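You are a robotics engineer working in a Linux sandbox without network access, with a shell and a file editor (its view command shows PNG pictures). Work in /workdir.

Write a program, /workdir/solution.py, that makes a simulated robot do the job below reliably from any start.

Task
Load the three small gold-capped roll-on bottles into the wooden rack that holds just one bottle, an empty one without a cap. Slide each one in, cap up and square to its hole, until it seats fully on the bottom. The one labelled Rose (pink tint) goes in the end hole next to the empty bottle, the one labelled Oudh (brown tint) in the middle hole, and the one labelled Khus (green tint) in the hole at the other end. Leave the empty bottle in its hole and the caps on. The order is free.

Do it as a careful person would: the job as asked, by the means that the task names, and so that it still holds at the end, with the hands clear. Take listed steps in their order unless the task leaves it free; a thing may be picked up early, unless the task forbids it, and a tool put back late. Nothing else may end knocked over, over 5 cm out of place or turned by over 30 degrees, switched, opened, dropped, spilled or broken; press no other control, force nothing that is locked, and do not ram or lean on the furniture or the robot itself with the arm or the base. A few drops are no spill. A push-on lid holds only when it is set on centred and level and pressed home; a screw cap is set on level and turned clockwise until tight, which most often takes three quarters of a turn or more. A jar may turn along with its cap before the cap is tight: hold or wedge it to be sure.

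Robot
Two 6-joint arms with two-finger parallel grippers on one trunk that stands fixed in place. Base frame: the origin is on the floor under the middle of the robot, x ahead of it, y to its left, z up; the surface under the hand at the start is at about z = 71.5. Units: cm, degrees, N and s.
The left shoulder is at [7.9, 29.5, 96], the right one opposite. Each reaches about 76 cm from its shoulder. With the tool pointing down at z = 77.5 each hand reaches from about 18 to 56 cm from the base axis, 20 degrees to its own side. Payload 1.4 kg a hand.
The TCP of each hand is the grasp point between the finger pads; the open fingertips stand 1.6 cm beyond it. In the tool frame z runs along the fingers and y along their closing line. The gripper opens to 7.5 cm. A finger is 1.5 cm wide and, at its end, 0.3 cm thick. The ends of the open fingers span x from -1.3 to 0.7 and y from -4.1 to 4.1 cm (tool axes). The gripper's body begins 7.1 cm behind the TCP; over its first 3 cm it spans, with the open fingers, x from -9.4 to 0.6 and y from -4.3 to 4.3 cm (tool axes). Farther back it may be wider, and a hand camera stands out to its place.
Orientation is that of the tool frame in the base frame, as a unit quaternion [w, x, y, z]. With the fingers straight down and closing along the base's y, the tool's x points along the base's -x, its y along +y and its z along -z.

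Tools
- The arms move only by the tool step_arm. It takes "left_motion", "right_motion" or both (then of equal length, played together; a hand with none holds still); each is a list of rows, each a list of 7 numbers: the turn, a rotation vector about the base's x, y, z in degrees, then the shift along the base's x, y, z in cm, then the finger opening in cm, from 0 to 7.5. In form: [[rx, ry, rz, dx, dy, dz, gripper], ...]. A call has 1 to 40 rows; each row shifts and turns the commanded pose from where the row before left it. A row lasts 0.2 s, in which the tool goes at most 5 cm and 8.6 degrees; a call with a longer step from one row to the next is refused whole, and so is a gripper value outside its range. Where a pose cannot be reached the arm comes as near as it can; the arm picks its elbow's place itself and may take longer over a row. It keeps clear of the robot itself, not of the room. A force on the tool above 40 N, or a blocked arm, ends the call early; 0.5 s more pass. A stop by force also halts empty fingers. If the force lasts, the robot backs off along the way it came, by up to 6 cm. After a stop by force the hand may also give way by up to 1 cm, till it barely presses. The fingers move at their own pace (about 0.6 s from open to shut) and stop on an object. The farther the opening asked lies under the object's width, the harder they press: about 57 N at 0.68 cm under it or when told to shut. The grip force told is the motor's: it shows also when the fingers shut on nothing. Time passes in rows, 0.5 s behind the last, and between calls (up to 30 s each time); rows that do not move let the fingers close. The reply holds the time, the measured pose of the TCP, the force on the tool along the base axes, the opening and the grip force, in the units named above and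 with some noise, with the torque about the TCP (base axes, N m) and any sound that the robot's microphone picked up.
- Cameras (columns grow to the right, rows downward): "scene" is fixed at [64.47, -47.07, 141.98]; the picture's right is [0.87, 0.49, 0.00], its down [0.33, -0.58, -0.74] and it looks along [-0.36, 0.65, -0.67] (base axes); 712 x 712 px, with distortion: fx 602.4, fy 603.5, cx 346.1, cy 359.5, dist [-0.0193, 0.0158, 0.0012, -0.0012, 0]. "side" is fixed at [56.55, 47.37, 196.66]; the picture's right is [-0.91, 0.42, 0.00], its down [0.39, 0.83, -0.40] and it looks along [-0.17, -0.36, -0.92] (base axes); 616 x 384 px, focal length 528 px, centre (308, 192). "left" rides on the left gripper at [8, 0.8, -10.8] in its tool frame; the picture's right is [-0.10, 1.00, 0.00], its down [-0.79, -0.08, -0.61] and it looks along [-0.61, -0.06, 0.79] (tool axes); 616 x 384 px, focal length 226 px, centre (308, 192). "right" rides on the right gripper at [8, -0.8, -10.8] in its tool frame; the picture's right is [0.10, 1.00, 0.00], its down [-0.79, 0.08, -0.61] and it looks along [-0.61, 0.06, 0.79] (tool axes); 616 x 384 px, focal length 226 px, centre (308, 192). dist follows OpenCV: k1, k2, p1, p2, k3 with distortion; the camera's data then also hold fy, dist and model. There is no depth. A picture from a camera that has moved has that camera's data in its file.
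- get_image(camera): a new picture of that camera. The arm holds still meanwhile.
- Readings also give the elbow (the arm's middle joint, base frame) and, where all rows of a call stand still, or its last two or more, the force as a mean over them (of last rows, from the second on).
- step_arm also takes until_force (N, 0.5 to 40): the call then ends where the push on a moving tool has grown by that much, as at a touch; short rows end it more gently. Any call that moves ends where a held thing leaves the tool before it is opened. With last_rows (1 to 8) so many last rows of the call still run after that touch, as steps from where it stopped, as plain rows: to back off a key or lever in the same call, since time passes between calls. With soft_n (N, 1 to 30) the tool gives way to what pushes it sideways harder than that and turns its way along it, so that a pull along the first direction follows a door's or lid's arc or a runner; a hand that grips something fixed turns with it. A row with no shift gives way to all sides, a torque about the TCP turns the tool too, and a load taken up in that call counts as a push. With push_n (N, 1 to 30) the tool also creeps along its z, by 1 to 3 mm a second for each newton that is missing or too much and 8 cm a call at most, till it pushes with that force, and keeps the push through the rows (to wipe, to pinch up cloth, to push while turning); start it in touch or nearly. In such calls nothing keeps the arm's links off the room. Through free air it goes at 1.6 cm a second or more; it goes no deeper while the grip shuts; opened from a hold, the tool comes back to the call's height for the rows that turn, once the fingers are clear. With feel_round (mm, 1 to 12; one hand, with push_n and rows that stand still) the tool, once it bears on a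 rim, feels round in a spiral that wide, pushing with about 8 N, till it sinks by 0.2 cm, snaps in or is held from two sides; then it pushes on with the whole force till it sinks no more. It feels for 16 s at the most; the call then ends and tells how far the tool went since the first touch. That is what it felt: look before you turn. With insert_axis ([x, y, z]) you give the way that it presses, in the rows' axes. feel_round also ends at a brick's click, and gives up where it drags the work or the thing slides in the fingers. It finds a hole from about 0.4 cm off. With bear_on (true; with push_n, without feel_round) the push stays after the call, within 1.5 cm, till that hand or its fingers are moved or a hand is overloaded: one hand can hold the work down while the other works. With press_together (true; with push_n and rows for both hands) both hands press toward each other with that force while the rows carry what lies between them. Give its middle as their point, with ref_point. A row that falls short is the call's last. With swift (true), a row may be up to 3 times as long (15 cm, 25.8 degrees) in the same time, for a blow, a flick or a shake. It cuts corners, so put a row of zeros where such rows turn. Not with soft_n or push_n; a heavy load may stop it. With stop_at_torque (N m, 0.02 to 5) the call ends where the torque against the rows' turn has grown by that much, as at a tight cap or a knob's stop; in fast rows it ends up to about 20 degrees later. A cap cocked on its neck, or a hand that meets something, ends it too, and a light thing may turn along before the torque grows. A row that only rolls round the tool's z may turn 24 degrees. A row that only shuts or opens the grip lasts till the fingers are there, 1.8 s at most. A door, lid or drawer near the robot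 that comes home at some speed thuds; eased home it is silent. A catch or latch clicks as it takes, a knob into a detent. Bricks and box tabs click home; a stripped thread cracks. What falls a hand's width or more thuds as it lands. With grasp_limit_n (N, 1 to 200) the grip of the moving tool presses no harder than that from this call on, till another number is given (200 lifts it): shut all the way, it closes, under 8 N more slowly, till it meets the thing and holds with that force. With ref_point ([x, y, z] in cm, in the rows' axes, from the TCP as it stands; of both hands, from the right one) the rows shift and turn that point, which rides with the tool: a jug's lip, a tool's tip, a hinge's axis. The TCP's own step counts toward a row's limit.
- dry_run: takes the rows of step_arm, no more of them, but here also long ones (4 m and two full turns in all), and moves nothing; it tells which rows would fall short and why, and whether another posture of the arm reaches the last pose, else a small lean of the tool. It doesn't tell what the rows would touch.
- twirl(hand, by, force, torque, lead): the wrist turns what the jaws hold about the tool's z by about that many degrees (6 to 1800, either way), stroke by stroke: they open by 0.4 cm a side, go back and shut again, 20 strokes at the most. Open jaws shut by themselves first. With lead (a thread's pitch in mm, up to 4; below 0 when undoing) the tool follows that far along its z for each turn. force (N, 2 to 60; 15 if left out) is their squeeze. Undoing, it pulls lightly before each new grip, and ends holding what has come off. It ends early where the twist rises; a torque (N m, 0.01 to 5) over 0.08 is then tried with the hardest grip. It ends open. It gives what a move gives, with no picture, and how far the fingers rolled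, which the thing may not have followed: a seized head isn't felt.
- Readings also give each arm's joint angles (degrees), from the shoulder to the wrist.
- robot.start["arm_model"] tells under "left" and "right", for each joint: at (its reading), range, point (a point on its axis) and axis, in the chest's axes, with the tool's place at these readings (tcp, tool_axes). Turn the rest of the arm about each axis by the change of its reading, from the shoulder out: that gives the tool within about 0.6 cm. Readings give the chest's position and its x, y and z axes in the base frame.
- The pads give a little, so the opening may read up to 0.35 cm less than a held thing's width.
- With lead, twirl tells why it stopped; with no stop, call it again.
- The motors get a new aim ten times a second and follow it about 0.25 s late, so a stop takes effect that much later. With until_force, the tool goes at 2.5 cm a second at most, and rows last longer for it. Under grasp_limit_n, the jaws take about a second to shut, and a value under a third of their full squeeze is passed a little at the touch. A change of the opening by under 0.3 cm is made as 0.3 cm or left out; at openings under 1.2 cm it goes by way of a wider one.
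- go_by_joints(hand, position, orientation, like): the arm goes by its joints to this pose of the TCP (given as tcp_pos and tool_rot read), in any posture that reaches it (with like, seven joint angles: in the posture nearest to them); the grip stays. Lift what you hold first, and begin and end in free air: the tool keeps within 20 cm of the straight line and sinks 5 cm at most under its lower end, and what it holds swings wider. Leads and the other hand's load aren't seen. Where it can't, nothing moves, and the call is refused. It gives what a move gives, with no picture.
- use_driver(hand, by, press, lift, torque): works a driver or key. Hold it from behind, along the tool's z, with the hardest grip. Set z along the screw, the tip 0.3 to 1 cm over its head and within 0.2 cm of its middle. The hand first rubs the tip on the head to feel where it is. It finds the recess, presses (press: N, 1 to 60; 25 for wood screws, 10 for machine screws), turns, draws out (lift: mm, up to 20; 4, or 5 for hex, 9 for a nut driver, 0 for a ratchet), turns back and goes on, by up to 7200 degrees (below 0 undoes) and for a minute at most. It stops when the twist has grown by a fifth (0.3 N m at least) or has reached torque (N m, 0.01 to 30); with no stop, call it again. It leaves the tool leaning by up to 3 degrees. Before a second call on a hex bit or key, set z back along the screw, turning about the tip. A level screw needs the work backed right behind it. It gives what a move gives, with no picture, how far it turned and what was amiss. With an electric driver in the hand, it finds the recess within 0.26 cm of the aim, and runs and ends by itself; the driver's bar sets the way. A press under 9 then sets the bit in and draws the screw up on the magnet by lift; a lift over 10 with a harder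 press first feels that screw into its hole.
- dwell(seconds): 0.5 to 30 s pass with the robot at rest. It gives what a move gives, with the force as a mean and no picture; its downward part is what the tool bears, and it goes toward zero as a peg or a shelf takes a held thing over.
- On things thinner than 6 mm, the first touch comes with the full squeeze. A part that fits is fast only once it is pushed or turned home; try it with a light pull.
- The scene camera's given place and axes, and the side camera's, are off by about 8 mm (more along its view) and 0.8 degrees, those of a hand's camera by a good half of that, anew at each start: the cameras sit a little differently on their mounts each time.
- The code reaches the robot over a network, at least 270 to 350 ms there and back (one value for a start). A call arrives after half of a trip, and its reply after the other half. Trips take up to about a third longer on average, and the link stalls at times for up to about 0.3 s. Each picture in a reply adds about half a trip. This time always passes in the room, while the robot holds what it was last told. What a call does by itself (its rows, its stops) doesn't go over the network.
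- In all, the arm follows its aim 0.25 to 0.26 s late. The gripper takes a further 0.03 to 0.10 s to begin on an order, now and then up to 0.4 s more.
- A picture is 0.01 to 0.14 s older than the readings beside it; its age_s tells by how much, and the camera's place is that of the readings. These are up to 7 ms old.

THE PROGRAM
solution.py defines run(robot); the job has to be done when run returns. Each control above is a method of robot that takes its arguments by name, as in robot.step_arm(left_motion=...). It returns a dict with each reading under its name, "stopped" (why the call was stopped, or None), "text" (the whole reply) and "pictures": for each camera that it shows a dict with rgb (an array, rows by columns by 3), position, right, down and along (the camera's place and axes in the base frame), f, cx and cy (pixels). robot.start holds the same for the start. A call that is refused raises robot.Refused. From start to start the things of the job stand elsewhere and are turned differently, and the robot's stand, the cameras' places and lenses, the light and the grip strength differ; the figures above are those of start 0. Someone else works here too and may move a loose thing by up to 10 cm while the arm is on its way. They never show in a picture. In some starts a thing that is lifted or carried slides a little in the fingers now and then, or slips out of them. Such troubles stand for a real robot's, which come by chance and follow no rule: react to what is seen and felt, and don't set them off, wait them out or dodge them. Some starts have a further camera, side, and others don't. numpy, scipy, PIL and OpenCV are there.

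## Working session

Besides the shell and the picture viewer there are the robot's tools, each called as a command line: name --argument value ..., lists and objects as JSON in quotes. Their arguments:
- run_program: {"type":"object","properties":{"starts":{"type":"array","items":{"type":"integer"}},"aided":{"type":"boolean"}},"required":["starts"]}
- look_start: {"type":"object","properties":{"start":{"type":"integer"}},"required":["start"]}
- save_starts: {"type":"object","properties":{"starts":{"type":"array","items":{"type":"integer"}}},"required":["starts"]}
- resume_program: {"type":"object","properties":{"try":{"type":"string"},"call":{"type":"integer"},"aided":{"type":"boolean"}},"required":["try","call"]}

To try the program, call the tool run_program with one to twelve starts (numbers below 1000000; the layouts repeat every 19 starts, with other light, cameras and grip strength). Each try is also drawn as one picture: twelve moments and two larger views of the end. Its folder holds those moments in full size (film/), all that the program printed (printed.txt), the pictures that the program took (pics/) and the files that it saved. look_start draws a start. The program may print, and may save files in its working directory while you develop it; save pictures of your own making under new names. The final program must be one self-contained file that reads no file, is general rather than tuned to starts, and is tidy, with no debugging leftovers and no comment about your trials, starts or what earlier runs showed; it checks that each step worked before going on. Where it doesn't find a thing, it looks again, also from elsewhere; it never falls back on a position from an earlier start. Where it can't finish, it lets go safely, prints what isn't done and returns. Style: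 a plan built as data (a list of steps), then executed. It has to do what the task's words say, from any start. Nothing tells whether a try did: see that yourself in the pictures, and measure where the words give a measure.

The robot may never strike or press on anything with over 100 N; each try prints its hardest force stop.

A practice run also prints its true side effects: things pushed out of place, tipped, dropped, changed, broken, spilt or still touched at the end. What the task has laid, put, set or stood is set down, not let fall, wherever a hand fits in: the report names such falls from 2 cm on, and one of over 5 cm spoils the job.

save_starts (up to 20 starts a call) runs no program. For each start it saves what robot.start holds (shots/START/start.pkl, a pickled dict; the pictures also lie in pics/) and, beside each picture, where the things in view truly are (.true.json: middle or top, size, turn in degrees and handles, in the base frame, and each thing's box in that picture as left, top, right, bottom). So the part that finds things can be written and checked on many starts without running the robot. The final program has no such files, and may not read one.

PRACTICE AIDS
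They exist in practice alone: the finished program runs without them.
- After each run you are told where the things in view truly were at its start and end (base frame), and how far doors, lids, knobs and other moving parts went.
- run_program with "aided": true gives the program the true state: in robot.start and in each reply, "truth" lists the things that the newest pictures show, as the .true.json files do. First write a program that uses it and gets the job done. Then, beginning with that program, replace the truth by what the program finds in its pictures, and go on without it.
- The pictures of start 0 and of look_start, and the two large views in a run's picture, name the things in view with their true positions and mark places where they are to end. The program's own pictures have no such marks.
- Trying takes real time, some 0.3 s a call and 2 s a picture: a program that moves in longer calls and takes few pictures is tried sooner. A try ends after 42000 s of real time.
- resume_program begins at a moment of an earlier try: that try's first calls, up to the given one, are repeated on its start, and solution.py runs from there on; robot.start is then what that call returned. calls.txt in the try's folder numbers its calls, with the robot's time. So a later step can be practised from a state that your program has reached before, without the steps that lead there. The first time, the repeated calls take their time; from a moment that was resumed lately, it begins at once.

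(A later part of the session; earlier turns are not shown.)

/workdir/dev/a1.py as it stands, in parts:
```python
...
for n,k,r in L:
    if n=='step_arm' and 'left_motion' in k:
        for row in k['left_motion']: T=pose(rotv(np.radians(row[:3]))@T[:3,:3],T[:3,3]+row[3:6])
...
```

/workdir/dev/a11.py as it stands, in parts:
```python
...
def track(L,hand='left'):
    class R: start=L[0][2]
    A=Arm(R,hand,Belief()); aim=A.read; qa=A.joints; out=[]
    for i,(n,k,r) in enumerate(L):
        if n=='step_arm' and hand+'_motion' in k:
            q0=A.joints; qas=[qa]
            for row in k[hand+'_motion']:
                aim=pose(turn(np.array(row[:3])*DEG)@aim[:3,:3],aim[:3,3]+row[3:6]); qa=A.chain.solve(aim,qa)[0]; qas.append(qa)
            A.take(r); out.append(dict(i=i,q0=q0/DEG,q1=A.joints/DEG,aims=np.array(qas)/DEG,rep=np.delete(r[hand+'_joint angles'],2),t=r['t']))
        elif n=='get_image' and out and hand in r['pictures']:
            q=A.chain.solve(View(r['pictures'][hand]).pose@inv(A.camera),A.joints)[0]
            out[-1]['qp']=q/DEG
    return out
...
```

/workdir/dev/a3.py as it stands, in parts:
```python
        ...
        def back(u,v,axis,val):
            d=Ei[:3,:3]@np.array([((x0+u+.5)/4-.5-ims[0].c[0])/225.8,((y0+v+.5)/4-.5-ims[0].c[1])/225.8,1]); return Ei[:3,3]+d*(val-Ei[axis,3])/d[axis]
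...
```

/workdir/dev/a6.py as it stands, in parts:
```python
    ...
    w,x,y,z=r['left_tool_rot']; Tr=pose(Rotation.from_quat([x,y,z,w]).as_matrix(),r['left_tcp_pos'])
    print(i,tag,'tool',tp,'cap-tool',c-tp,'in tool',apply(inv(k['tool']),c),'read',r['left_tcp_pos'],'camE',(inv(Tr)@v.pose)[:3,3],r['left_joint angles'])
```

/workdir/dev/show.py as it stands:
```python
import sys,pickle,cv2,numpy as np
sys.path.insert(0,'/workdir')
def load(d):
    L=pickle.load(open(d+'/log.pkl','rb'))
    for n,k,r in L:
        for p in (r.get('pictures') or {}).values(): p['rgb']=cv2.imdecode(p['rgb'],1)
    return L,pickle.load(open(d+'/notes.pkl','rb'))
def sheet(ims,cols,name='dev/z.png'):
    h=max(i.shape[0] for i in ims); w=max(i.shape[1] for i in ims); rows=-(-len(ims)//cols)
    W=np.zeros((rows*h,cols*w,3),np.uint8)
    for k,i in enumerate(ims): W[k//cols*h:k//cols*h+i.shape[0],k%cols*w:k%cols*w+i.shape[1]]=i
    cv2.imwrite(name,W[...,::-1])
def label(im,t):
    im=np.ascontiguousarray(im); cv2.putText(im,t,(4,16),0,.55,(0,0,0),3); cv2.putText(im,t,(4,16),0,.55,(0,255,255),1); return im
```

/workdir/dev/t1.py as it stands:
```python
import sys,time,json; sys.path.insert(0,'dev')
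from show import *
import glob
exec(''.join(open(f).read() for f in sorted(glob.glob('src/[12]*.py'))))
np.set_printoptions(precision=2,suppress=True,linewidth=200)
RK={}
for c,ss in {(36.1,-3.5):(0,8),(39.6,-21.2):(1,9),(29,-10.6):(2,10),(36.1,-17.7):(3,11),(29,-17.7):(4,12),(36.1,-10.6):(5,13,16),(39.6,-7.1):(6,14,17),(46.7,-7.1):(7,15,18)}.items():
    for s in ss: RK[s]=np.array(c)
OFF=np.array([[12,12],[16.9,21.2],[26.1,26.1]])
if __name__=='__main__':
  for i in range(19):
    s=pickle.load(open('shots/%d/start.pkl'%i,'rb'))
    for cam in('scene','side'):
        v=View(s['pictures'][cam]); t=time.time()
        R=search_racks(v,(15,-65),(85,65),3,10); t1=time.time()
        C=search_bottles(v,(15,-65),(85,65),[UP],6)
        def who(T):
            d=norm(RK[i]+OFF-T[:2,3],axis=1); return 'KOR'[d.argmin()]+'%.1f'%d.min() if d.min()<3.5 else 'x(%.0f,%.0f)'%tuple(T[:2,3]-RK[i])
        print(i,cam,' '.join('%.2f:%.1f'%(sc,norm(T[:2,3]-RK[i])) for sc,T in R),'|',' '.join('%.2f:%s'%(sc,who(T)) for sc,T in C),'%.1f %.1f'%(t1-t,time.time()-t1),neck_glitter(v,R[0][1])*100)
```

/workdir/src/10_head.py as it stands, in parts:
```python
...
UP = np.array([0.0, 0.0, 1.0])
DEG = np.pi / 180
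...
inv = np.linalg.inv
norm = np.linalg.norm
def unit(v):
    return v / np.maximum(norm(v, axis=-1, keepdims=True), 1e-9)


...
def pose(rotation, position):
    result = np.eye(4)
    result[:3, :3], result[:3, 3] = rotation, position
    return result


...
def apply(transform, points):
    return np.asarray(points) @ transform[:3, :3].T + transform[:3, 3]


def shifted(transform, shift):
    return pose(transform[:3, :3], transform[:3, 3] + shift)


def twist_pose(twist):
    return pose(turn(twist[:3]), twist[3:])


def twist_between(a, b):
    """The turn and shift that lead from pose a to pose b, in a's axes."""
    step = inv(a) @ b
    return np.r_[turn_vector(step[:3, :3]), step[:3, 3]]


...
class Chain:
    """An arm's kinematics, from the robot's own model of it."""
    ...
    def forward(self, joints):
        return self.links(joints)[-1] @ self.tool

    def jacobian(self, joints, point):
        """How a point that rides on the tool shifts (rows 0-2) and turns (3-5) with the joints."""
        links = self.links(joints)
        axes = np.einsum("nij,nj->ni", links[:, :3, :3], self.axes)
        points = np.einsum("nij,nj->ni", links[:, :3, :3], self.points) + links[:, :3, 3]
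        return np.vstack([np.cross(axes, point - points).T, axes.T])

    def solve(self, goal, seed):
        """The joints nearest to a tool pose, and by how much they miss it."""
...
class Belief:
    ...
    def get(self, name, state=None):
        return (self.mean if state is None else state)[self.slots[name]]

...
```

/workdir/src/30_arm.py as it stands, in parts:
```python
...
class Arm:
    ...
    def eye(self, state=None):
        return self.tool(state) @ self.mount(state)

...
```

View /workdir/dev/z.png

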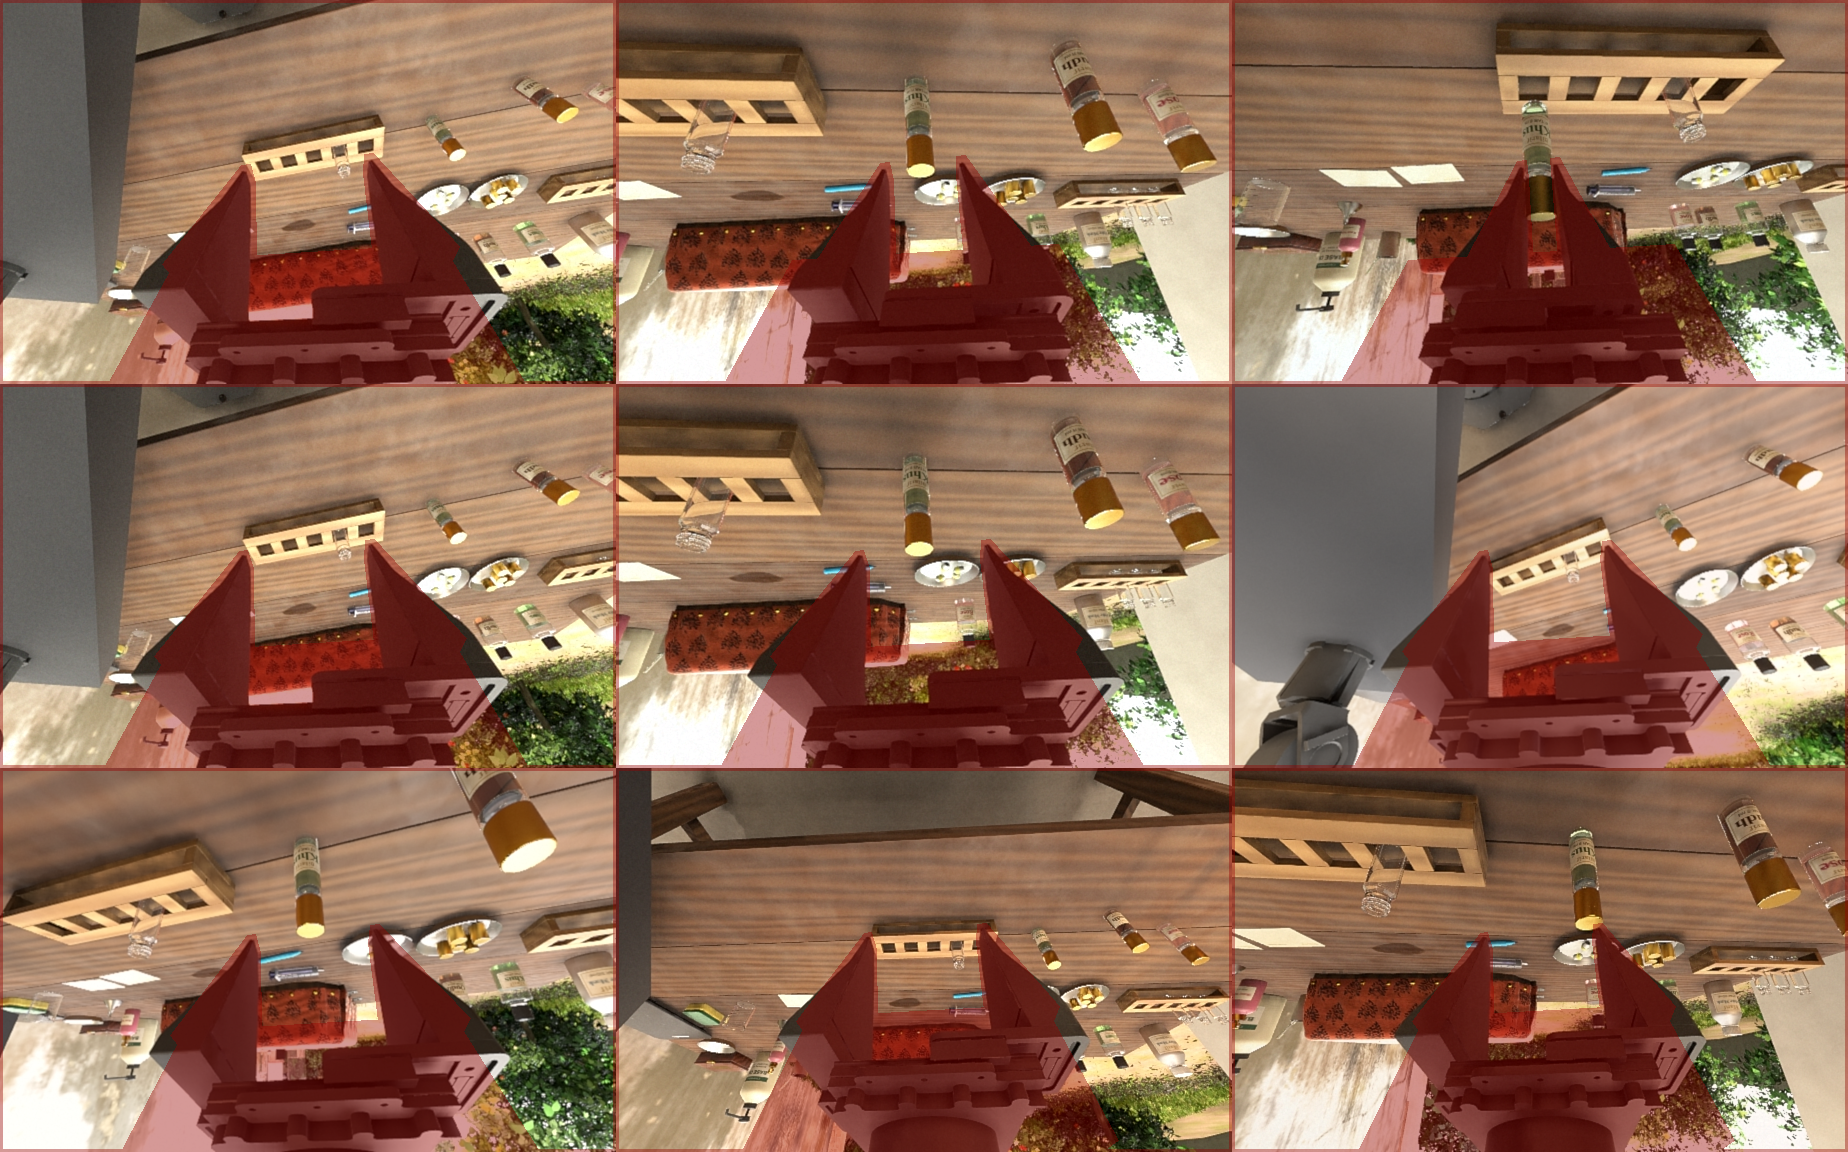

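```bash
cd /workdir && cat > dev/a15.py <<'EOF'
import sys; sys.path.insert(0,'dev')
from t1 import *
from scipy.optimize import least_squares
out=pickle.load(open('dev/eyes.pkl','rb'))
def torques(ch,q):
    links=ch.links(q); pts=np.einsum('nij,nj->ni',links[:,:3,:3],ch.points)+links[:,:3,3]; ax=np.einsum('nij,nj->ni',links[:,:3,:3],ch.axes)
    T=links[-1]@ch.tool
    masses=[(1,(pts[1]+pts[2])/2,1.2),(2,(pts[2]+pts[3])/2,1.0),(3,pts[4],.4),(5,apply(T,[-2,0,-10]),.8)]
    tau=np.zeros(6)
    for j in range(6):
        for k,p,m in masses:
            if k>=j: tau[j]+=ax[j]@np.cross(p-pts[j],-m*9.81*UP)/100
    return tau
for run,o in out.items():
    if run[:3]=='003': continue
    ch=Chain(o['model'],o['chest']); D=o['D']
    for d in D: d['tau']=torques(ch,d['q']); d['W']=np.linalg.cholesky(inv(d['cov'])).T
    qm=np.mean([d['q'] for d in D],0); tm=np.mean([d['tau'] for d in D],0)
    print(run,len(D),'tau',tm)
    for name,sig in (('const',{}),('flex',dict(flex=.5)),('scale',dict(scale=.03)),('base',dict(base=1)),('links',dict(links=.5)),('focal',dict(f=1)),('rackz',dict(z=1)),('all',dict(flex=.5,scale=.03,base=1))):
        def res(x,full=False):
            c,m,fl,scl,b,lk=x[:6]*2.5*DEG,x[6:12]*np.array([.5*DEG]*3+[.1,.1,.15]),x[12:18]*sig.get('flex',0)*DEG,x[18:24]*sig.get('scale',0),x[24:30]*sig.get('base',0)*np.array([DEG]*3+[.5]*3),x[30:36]*sig.get('links',0)
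            r=[];E=[]
            for d in D:
                q=d['q']+c+fl*(d['tau']-tm)+scl*(d['q']-qm)
                T=ch.forward(q)
                if 'links' in sig:
                    links=ch.links(q); pts=np.einsum('nij,nj->ni',links[:,:3,:3],ch.points)+links[:,:3,3]
                    T=shifted(T,sum(lk[j]*unit(pts[j+1]-pts[j]) for j in range(5)))
                T=pose(np.eye(3),[0,0,90])@twist_pose(b)@pose(np.eye(3),[0,0,-90])@T
                T=shifted(T,x[37]*sig.get('z',0)*UP)
                e=twist_between(d['eye'],T@o['mount']@twist_pose(m))
                if 'f' in sig: e[5]+=x[36]*.02*norm(d['eye'][:3,3]-[*RK[o['s']],74.6])
                r.append(d['W']@e); E.append(e)
            if full: return np.array(r),np.array(E),c/DEG,fl/DEG,scl,b,lk
            return np.r_[np.ravel(r),x]
        x=least_squares(res,np.zeros(38)).x; r,E,c,fl,scl,b,lk=res(x,True)
        tip=E[:,3:]+np.cross(E[:,:3],[0,-3,16])
        print('  %6s chi2/n %.1f'%(name,(r**2).mean()),'rot',E[:,:3].std(0)/DEG,'tip',tip.std(0),'c',c,{'flex':fl,'scale':scl*100,'base':b/[DEG,DEG,DEG,1,1,1],'links':lk,'focal':x[36]*2,'rackz':x[37]}.get(name,''))
EOF
python3 dev/a15.py
```

```text
004_start0 13 tau [ 0.    7.58  4.2   0.54  0.01 -0.01]
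   const chi2/n 30.1 rot [0.46 0.15 0.11] tip [0.13 0.13 0.16] c [ 0.56 -0.37  0.54 -2.6   0.64 -1.96] 
    flex chi2/n 24.5 rot [0.48 0.17 0.18] tip [0.13 0.12 0.17] c [ 0.71 -1.12  1.05 -2.64  0.82 -1.99] [ 0.    0.14 -0.34 -0.03 -0.76  0.04]
   scale chi2/n 19.6 rot [0.48 0.2  0.22] tip [0.1  0.12 0.16] c [ 0.92 -1.94  2.11 -3.76  1.21 -2.05] [ 1.31  3.18  0.57 -0.16  3.16 -0.48]
    base chi2/n 9.8 rot [0.18 0.14 0.11] tip [0.1  0.04 0.06] c [ 1.12  0.69 -0.29 -2.75  1.59 -2.95] [ 0.26 -0.09  0.97 -0.63 -0.46  0.5 ]
   links chi2/n 26.2 rot [0.41 0.16 0.18] tip [0.13 0.11 0.18] c [ 0.71  0.38  1.11 -4.21  0.83 -1.95] [ 1.28  0.12 -0.28 -0.15  0.85  0.  ]
   focal chi2/n 29.4 rot [0.48 0.15 0.11] tip [0.12 0.14 0.15] c [ 0.47 -0.45  0.54 -2.54  0.58 -1.87] 1.1622006972389733
   rackz chi2/n 25.6 rot [0.45 0.15 0.11] tip [0.13 0.11 0.14] c [ 0.6   0.42  1.53 -4.4   0.7  -1.87] 1.3887610663482937
     all chi2/n 8.1 rot [0.23 0.14 0.12] tip [0.08 0.05 0.07] c [ 0.84 -1.06  1.13 -3.41  1.91 -3.08] 
004_start12 16 tau [ 0.    8.98  4.49  0.64 -0.   -0.  ]
   const chi2/n 26.3 rot [0.43 0.22 0.31] tip [0.15 0.17 0.14] c [ 0.17  2.32 -2.05  2.58  1.   -1.95] 
    flex chi2/n 21.6 rot [0.33 0.21 0.24] tip [0.15 0.13 0.16] c [-0.06  2.66 -1.19  0.97  0.92 -1.63] [ 0.   -0.07  0.65 -1.2  -1.39  0.2 ]
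   scale chi2/n 23.3 rot [0.41 0.21 0.35] tip [0.14 0.17 0.15] c [ 0.21  2.85 -1.54  0.81  1.17 -1.86] [-0.3  -0.22  0.28  1.4   2.68 -0.98]
    base chi2/n 10.4 rot [0.23 0.17 0.14] tip [0.12 0.06 0.1 ] c [-0.18  1.13  0.56  0.18  0.04 -0.72] [ 0.29 -0.53 -0.73  0.41  0.24  0.43]
   links chi2/n 19.2 rot [0.4  0.24 0.37] tip [0.15 0.14 0.23] c [-0.03  2.3  -1.3   2.14  0.84 -1.43] [-0.99  0.85 -0.37 -0.22 -1.14  0.  ]
   focal chi2/n 26.0 rot [0.44 0.22 0.32] tip [0.15 0.18 0.16] c [ 0.22  2.39 -2.19  2.71  1.03 -1.96] -0.7235372329453137
   rackz chi2/n 25.4 rot [0.44 0.22 0.3 ] tip [0.15 0.17 0.16] c [ 0.2   2.67 -1.47  1.64  1.03 -1.82] 0.7889803085668511
     all chi2/n 7.5 rot [0.23 0.24 0.16] tip [0.14 0.06 0.16] c [-0.29  2.84 -0.19  0.35 -0.1  -0.94] 
004_start7 8 tau [ 0.    9.49  4.6   0.56  0.01 -0.  ]
   const chi2/n 6.6 rot [0.32 0.66 0.15] tip [0.25 0.1  0.15] c [-0.67  0.28  0.16 -0.15 -1.6   0.02] 
    flex chi2/n 4.5 rot [0.31 0.65 0.1 ] tip [0.27 0.12 0.19] c [-0.55 -0.21  0.85 -0.6  -1.4  -0.14] [-0.    0.14 -1.07  0.5  -0.94 -0.02]
   scale chi2/n 3.6 rot [0.33 0.64 0.08] tip [0.29 0.11 0.21] c [-0.61 -0.43  1.12 -1.15 -1.58 -0.06] [-0.5   1.49  0.67  0.1   1.81 -0.41]
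    base chi2/n 2.3 rot [0.19 0.61 0.16] tip [0.21 0.07 0.11] c [-0.62  1.25  2.5  -3.54 -1.44 -0.39] [ 0.4  -0.54  0.3  -0.2  -0.46  1.63]
   links chi2/n 4.2 rot [0.28 0.65 0.12] tip [0.28 0.12 0.2 ] c [-0.53  0.57  2.09 -2.59 -1.4  -0.17] [ 1.22  0.16 -0.3  -0.4   0.12  0.  ]
   focal chi2/n 6.6 rot [0.32 0.66 0.17] tip [0.25 0.1  0.15] c [-0.67  0.34  0.08 -0.08 -1.6   0.05] -0.4769211754256622
   rackz chi2/n 4.1 rot [0.28 0.65 0.12] tip [0.27 0.12 0.18] c [-0.55  0.96  2.5  -3.36 -1.42 -0.18] 1.8243632136117334
     all chi2/n 2.0 rot [0.21 0.6  0.13] tip [0.19 0.08 0.11] c [-0.71  0.37  2.32 -3.   -1.42 -0.35] 
004_start1 7 tau [ 0.    9.64  4.65  0.6   0.02 -0.  ]
   const chi2/n 16.7 rot [0.33 0.73 0.27] tip [0.37 0.12 0.16] c [-0.46  0.23  1.29 -1.55 -1.87 -1.93] 
    flex chi2/n 12.7 rot [0.56 0.76 0.27] tip [0.4  0.18 0.2 ] c [-0.42 -1.96  4.27 -3.42 -1.75 -2.14] [ 0.    0.22  0.01  0.29 -1.13 -0.01]
   scale chi2/n 11.0 rot [0.63 0.73 0.27] tip [0.41 0.18 0.21] c [-0.57 -1.89  3.91 -4.22 -2.08 -1.93] [-0.12  1.36 -0.53 -1.51  7.46 -1.93]
    base chi2/n 3.7 rot [0.19 0.59 0.15] tip [0.26 0.07 0.22] c [-0.61  1.56  4.15 -5.89 -2.45 -1.97] [ 0.57 -1.13  0.31 -0.2  -0.34  1.85]
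   links chi2/n 11.1 rot [0.31 0.73 0.26] tip [0.39 0.13 0.23] c [-0.37  0.12  3.96 -4.29 -1.76 -2.12] [ 0.12  0.7  -0.29 -0.6  -0.67  0.  ]
   focal chi2/n 16.5 rot [0.33 0.73 0.25] tip [0.37 0.13 0.19] c [-0.47  0.14  1.44 -1.74 -1.87 -1.9 ] 0.7368878718159473
   rackz chi2/n 13.6 rot [0.32 0.74 0.23] tip [0.38 0.12 0.2 ] c [-0.49  0.99  4.02 -5.35 -1.86 -1.96] 1.969621602219507
     all chi2/n 1.3 rot [0.35 0.49 0.13] tip [0.18 0.13 0.19] c [-0.69 -0.    3.13 -4.3  -2.58 -1.91] 
```

```bash
cd /workdir && cat > dev/a16.py <<'EOF'
import sys; sys.path.insert(0,'dev')
from t1 import *
from scipy.optimize import least_squares
import importlib.util
src=open('dev/a15.py').read(); exec(src[src.index('out=pickle'):src.index('for run,o in')])
for run,o in out.items():
    if run[:3]=='003': continue
    ch=Chain(o['model'],o['chest']); D=o['D']; L,N=load('runs/'+run)
    # play operator on the reported joints
    q=ch.home; b=np.zeros(6); back={}
    for i,(n,k,r) in enumerate(L):
        if n=='step_arm' and 'left_motion' in k:
            qq=np.delete(r['left_joint angles'],2)*DEG
            b=np.clip(b+(qq-q)/(.15*DEG),-1,1); q=qq
            # long moves: use direction of last rows
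            T=ch.forward(qq); rows=np.array(k['left_motion'])
            if len(rows)>3:
                d=rows[-3:].sum(0); dq=np.linalg.solve(ch.jacobian(qq,T[:3,3]),np.r_[d[3:6],d[:3]*DEG]); b=np.where(abs(dq)>.3*DEG,np.sign(dq),b)
        back[i]=b.copy()
    for d in D: d['tau']=torques(ch,d['q']); d['W']=np.linalg.cholesky(inv(d['cov'])).T
    tm=np.mean([d['tau'] for d in D],0); qm=np.mean([d['q'] for d in D],0)
    print(run)
    for name,sig in (('base',dict(base=1)),('+back',dict(base=1,back=.3)),('+flex',dict(base=1,flex=.3)),('+scale',dict(base=1,scale=.02)),('all',dict(base=1,back=.3,flex=.3,scale=.02))):
        def res(x,full=False):
            c,m,fl,scl,b,bk=x[:6]*2.5*DEG,x[6:12]*np.array([.5*DEG]*3+[.1,.1,.15]),x[12:18]*sig.get('flex',0)*DEG,x[18:24]*sig.get('scale',0),x[24:30]*sig.get('base',0)*np.array([DEG]*3+[.5]*3),x[30:36]*sig.get('back',0)*DEG
            r=[];E=[]
            for d in D:
                q=d['q']+c+fl*(d['tau']-tm)+scl*(d['q']-qm)+bk*back[d['i']]
                T=pose(np.eye(3),[6,30,96])@twist_pose(b)@pose(np.eye(3),[-6,-30,-96])@ch.forward(q)
                e=twist_between(d['eye'],T@o['mount']@twist_pose(m))
                r.append(d['W']@e); E.append(e)
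            if full: return np.array(r),np.array(E),c/DEG,fl/DEG,scl,b,bk/DEG
            return np.r_[np.ravel(r),x]
        x=least_squares(res,np.zeros(36)).x; r,E,c,fl,scl,b,bk=res(x,True)
        tip=E[:,3:]+np.cross(E[:,:3],[0,-3,16])
        print('  %6s chi2/n %.1f'%(name,(r**2).mean()),'rot',E[:,:3].std(0)/DEG,'tip',tip.std(0),'base',b/[DEG,DEG,DEG,1,1,1],'back',bk,{'+flex':fl,'+scale':scl*100}.get(name,''))
EOF
python3 dev/a16.py
```

```text
004_start0
    base chi2/n 9.8 rot [0.18 0.14 0.11] tip [0.1  0.04 0.06] base [ 0.26 -0.08 -0.02 -1.14 -0.39  0.65] back [0. 0. 0. 0. 0. 0.] 
   +back chi2/n 0.5 rot [0.15 0.08 0.05] tip [0.03 0.03 0.04] base [ 0.11 -0.16 -0.04 -1.12 -0.47  0.58] back [-0.12 -0.04  0.    0.01 -0.03  0.  ] 
   +flex chi2/n 8.8 rot [0.22 0.15 0.1 ] tip [0.1  0.04 0.06] base [ 0.05 -0.29 -0.03 -1.27 -0.25  0.64] back [0. 0. 0. 0. 0. 0.] [ 0.    0.02 -0.17  0.49 -0.94  0.01]
  +scale chi2/n 8.2 rot [0.24 0.14 0.11] tip [0.09 0.05 0.07] base [ 0.44  0.16 -0.04 -0.74 -0.75  0.4 ] back [0. 0. 0. 0. 0. 0.] [ 1.15  1.91  0.43  0.11  4.19 -0.25]
     all chi2/n 0.3 rot [0.24 0.08 0.06] tip [0.03 0.05 0.04] base [ 0.1  -0.08 -0.04 -0.97 -0.5   0.41] back [-0.12 -0.04 -0.01  0.01 -0.01  0.02] 
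004_start12
    base chi2/n 10.4 rot [0.24 0.17 0.14] tip [0.12 0.06 0.1 ] base [ 0.27 -0.55 -0.07  0.72  0.13  0.62] back [0. 0. 0. 0. 0. 0.] 
   +back chi2/n 1.8 rot [0.17 0.16 0.11] tip [0.11 0.06 0.12] base [ 0.39 -0.6  -0.04  0.63  0.11  0.35] back [-0.1  -0.03 -0.02  0.   -0.01 -0.01] 
   +flex chi2/n 9.9 rot [0.21 0.17 0.16] tip [0.12 0.06 0.11] base [ 0.61 -0.44 -0.07  0.83 -0.02  0.16] back [0. 0. 0. 0. 0. 0.] [-0.    0.03 -0.14 -0.32  0.54 -0.04]
  +scale chi2/n 8.4 rot [0.18 0.25 0.15] tip [0.13 0.06 0.16] base [ 0.71 -0.55 -0.05  0.79 -0.29  0.42] back [0. 0. 0. 0. 0. 0.] [ 0.48  1.33  1.33  1.62 -1.92  1.53]
     all chi2/n 1.2 rot [0.14 0.2  0.11] tip [0.11 0.06 0.15] base [ 0.36 -0.68 -0.01  0.68 -0.15  0.42] back [-0.1  -0.04 -0.01  0.   -0.02 -0.03] 
004_start7
    base chi2/n 2.3 rot [0.2  0.61 0.15] tip [0.21 0.08 0.12] base [ 0.27 -0.59  0.12 -0.38 -0.4   1.8 ] back [0. 0. 0. 0. 0. 0.] 
   +back chi2/n 0.8 rot [0.19 0.56 0.11] tip [0.22 0.08 0.08] base [ 0.46 -0.29  0.1  -0.4  -0.2   0.79] back [-0.12 -0.03  0.01 -0.03 -0.07 -0.08] 
   +flex chi2/n 2.2 rot [0.19 0.61 0.15] tip [0.21 0.08 0.11] base [ 0.38 -0.52  0.12 -0.39 -0.45  1.49] back [0. 0. 0. 0. 0. 0.] [-0.    0.05 -0.37  0.16 -0.14  0.01]
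  +scale chi2/n 2.1 rot [0.2  0.59 0.13] tip [0.2  0.08 0.1 ] base [ 0.29 -0.61  0.13 -0.59 -0.32  1.49] back [0. 0. 0. 0. 0. 0.] [-0.29  0.57  0.51 -0.03  1.83  0.04]
     all chi2/n 0.4 rot [0.19 0.61 0.1 ] tip [0.21 0.08 0.08] base [ 0.46 -0.17  0.07 -0.28 -0.16  0.81] back [-0.13 -0.06  0.   -0.04  0.02 -0.06] 
004_start1
    base chi2/n 3.8 rot [0.2  0.59 0.14] tip [0.27 0.08 0.22] base [ 0.39 -1.2   0.12 -0.42 -0.29  2.09] back [0. 0. 0. 0. 0. 0.] 
   +back chi2/n 0.3 rot [0.21 0.59 0.11] tip [0.25 0.09 0.11] base [ 0.43 -0.96  0.09 -0.6   0.1   0.65] back [-0.14 -0.05 -0.02 -0.06 -0.01  0.01] 
   +flex chi2/n 2.2 rot [0.37 0.59 0.11] tip [0.24 0.14 0.19] base [ 0.52 -1.42  0.14 -0.71 -0.4   0.77] back [0. 0. 0. 0. 0. 0.] [-0.    0.2  -0.71  0.71 -0.11  0.  ]
  +scale chi2/n 1.4 rot [0.31 0.5  0.14] tip [0.19 0.12 0.16] base [ 0.42 -1.55  0.17 -0.94 -0.37  0.86] back [0. 0. 0. 0. 0. 0.] [ 0.15  1.9   0.9  -0.51  4.8   0.58]
     all chi2/n 0.2 rot [0.23 0.58 0.11] tip [0.25 0.09 0.12] base [ 0.44 -1.    0.09 -0.5  -0.02  0.54] back [-0.14 -0.05 -0.01 -0.02 -0.    0.  ] 
```

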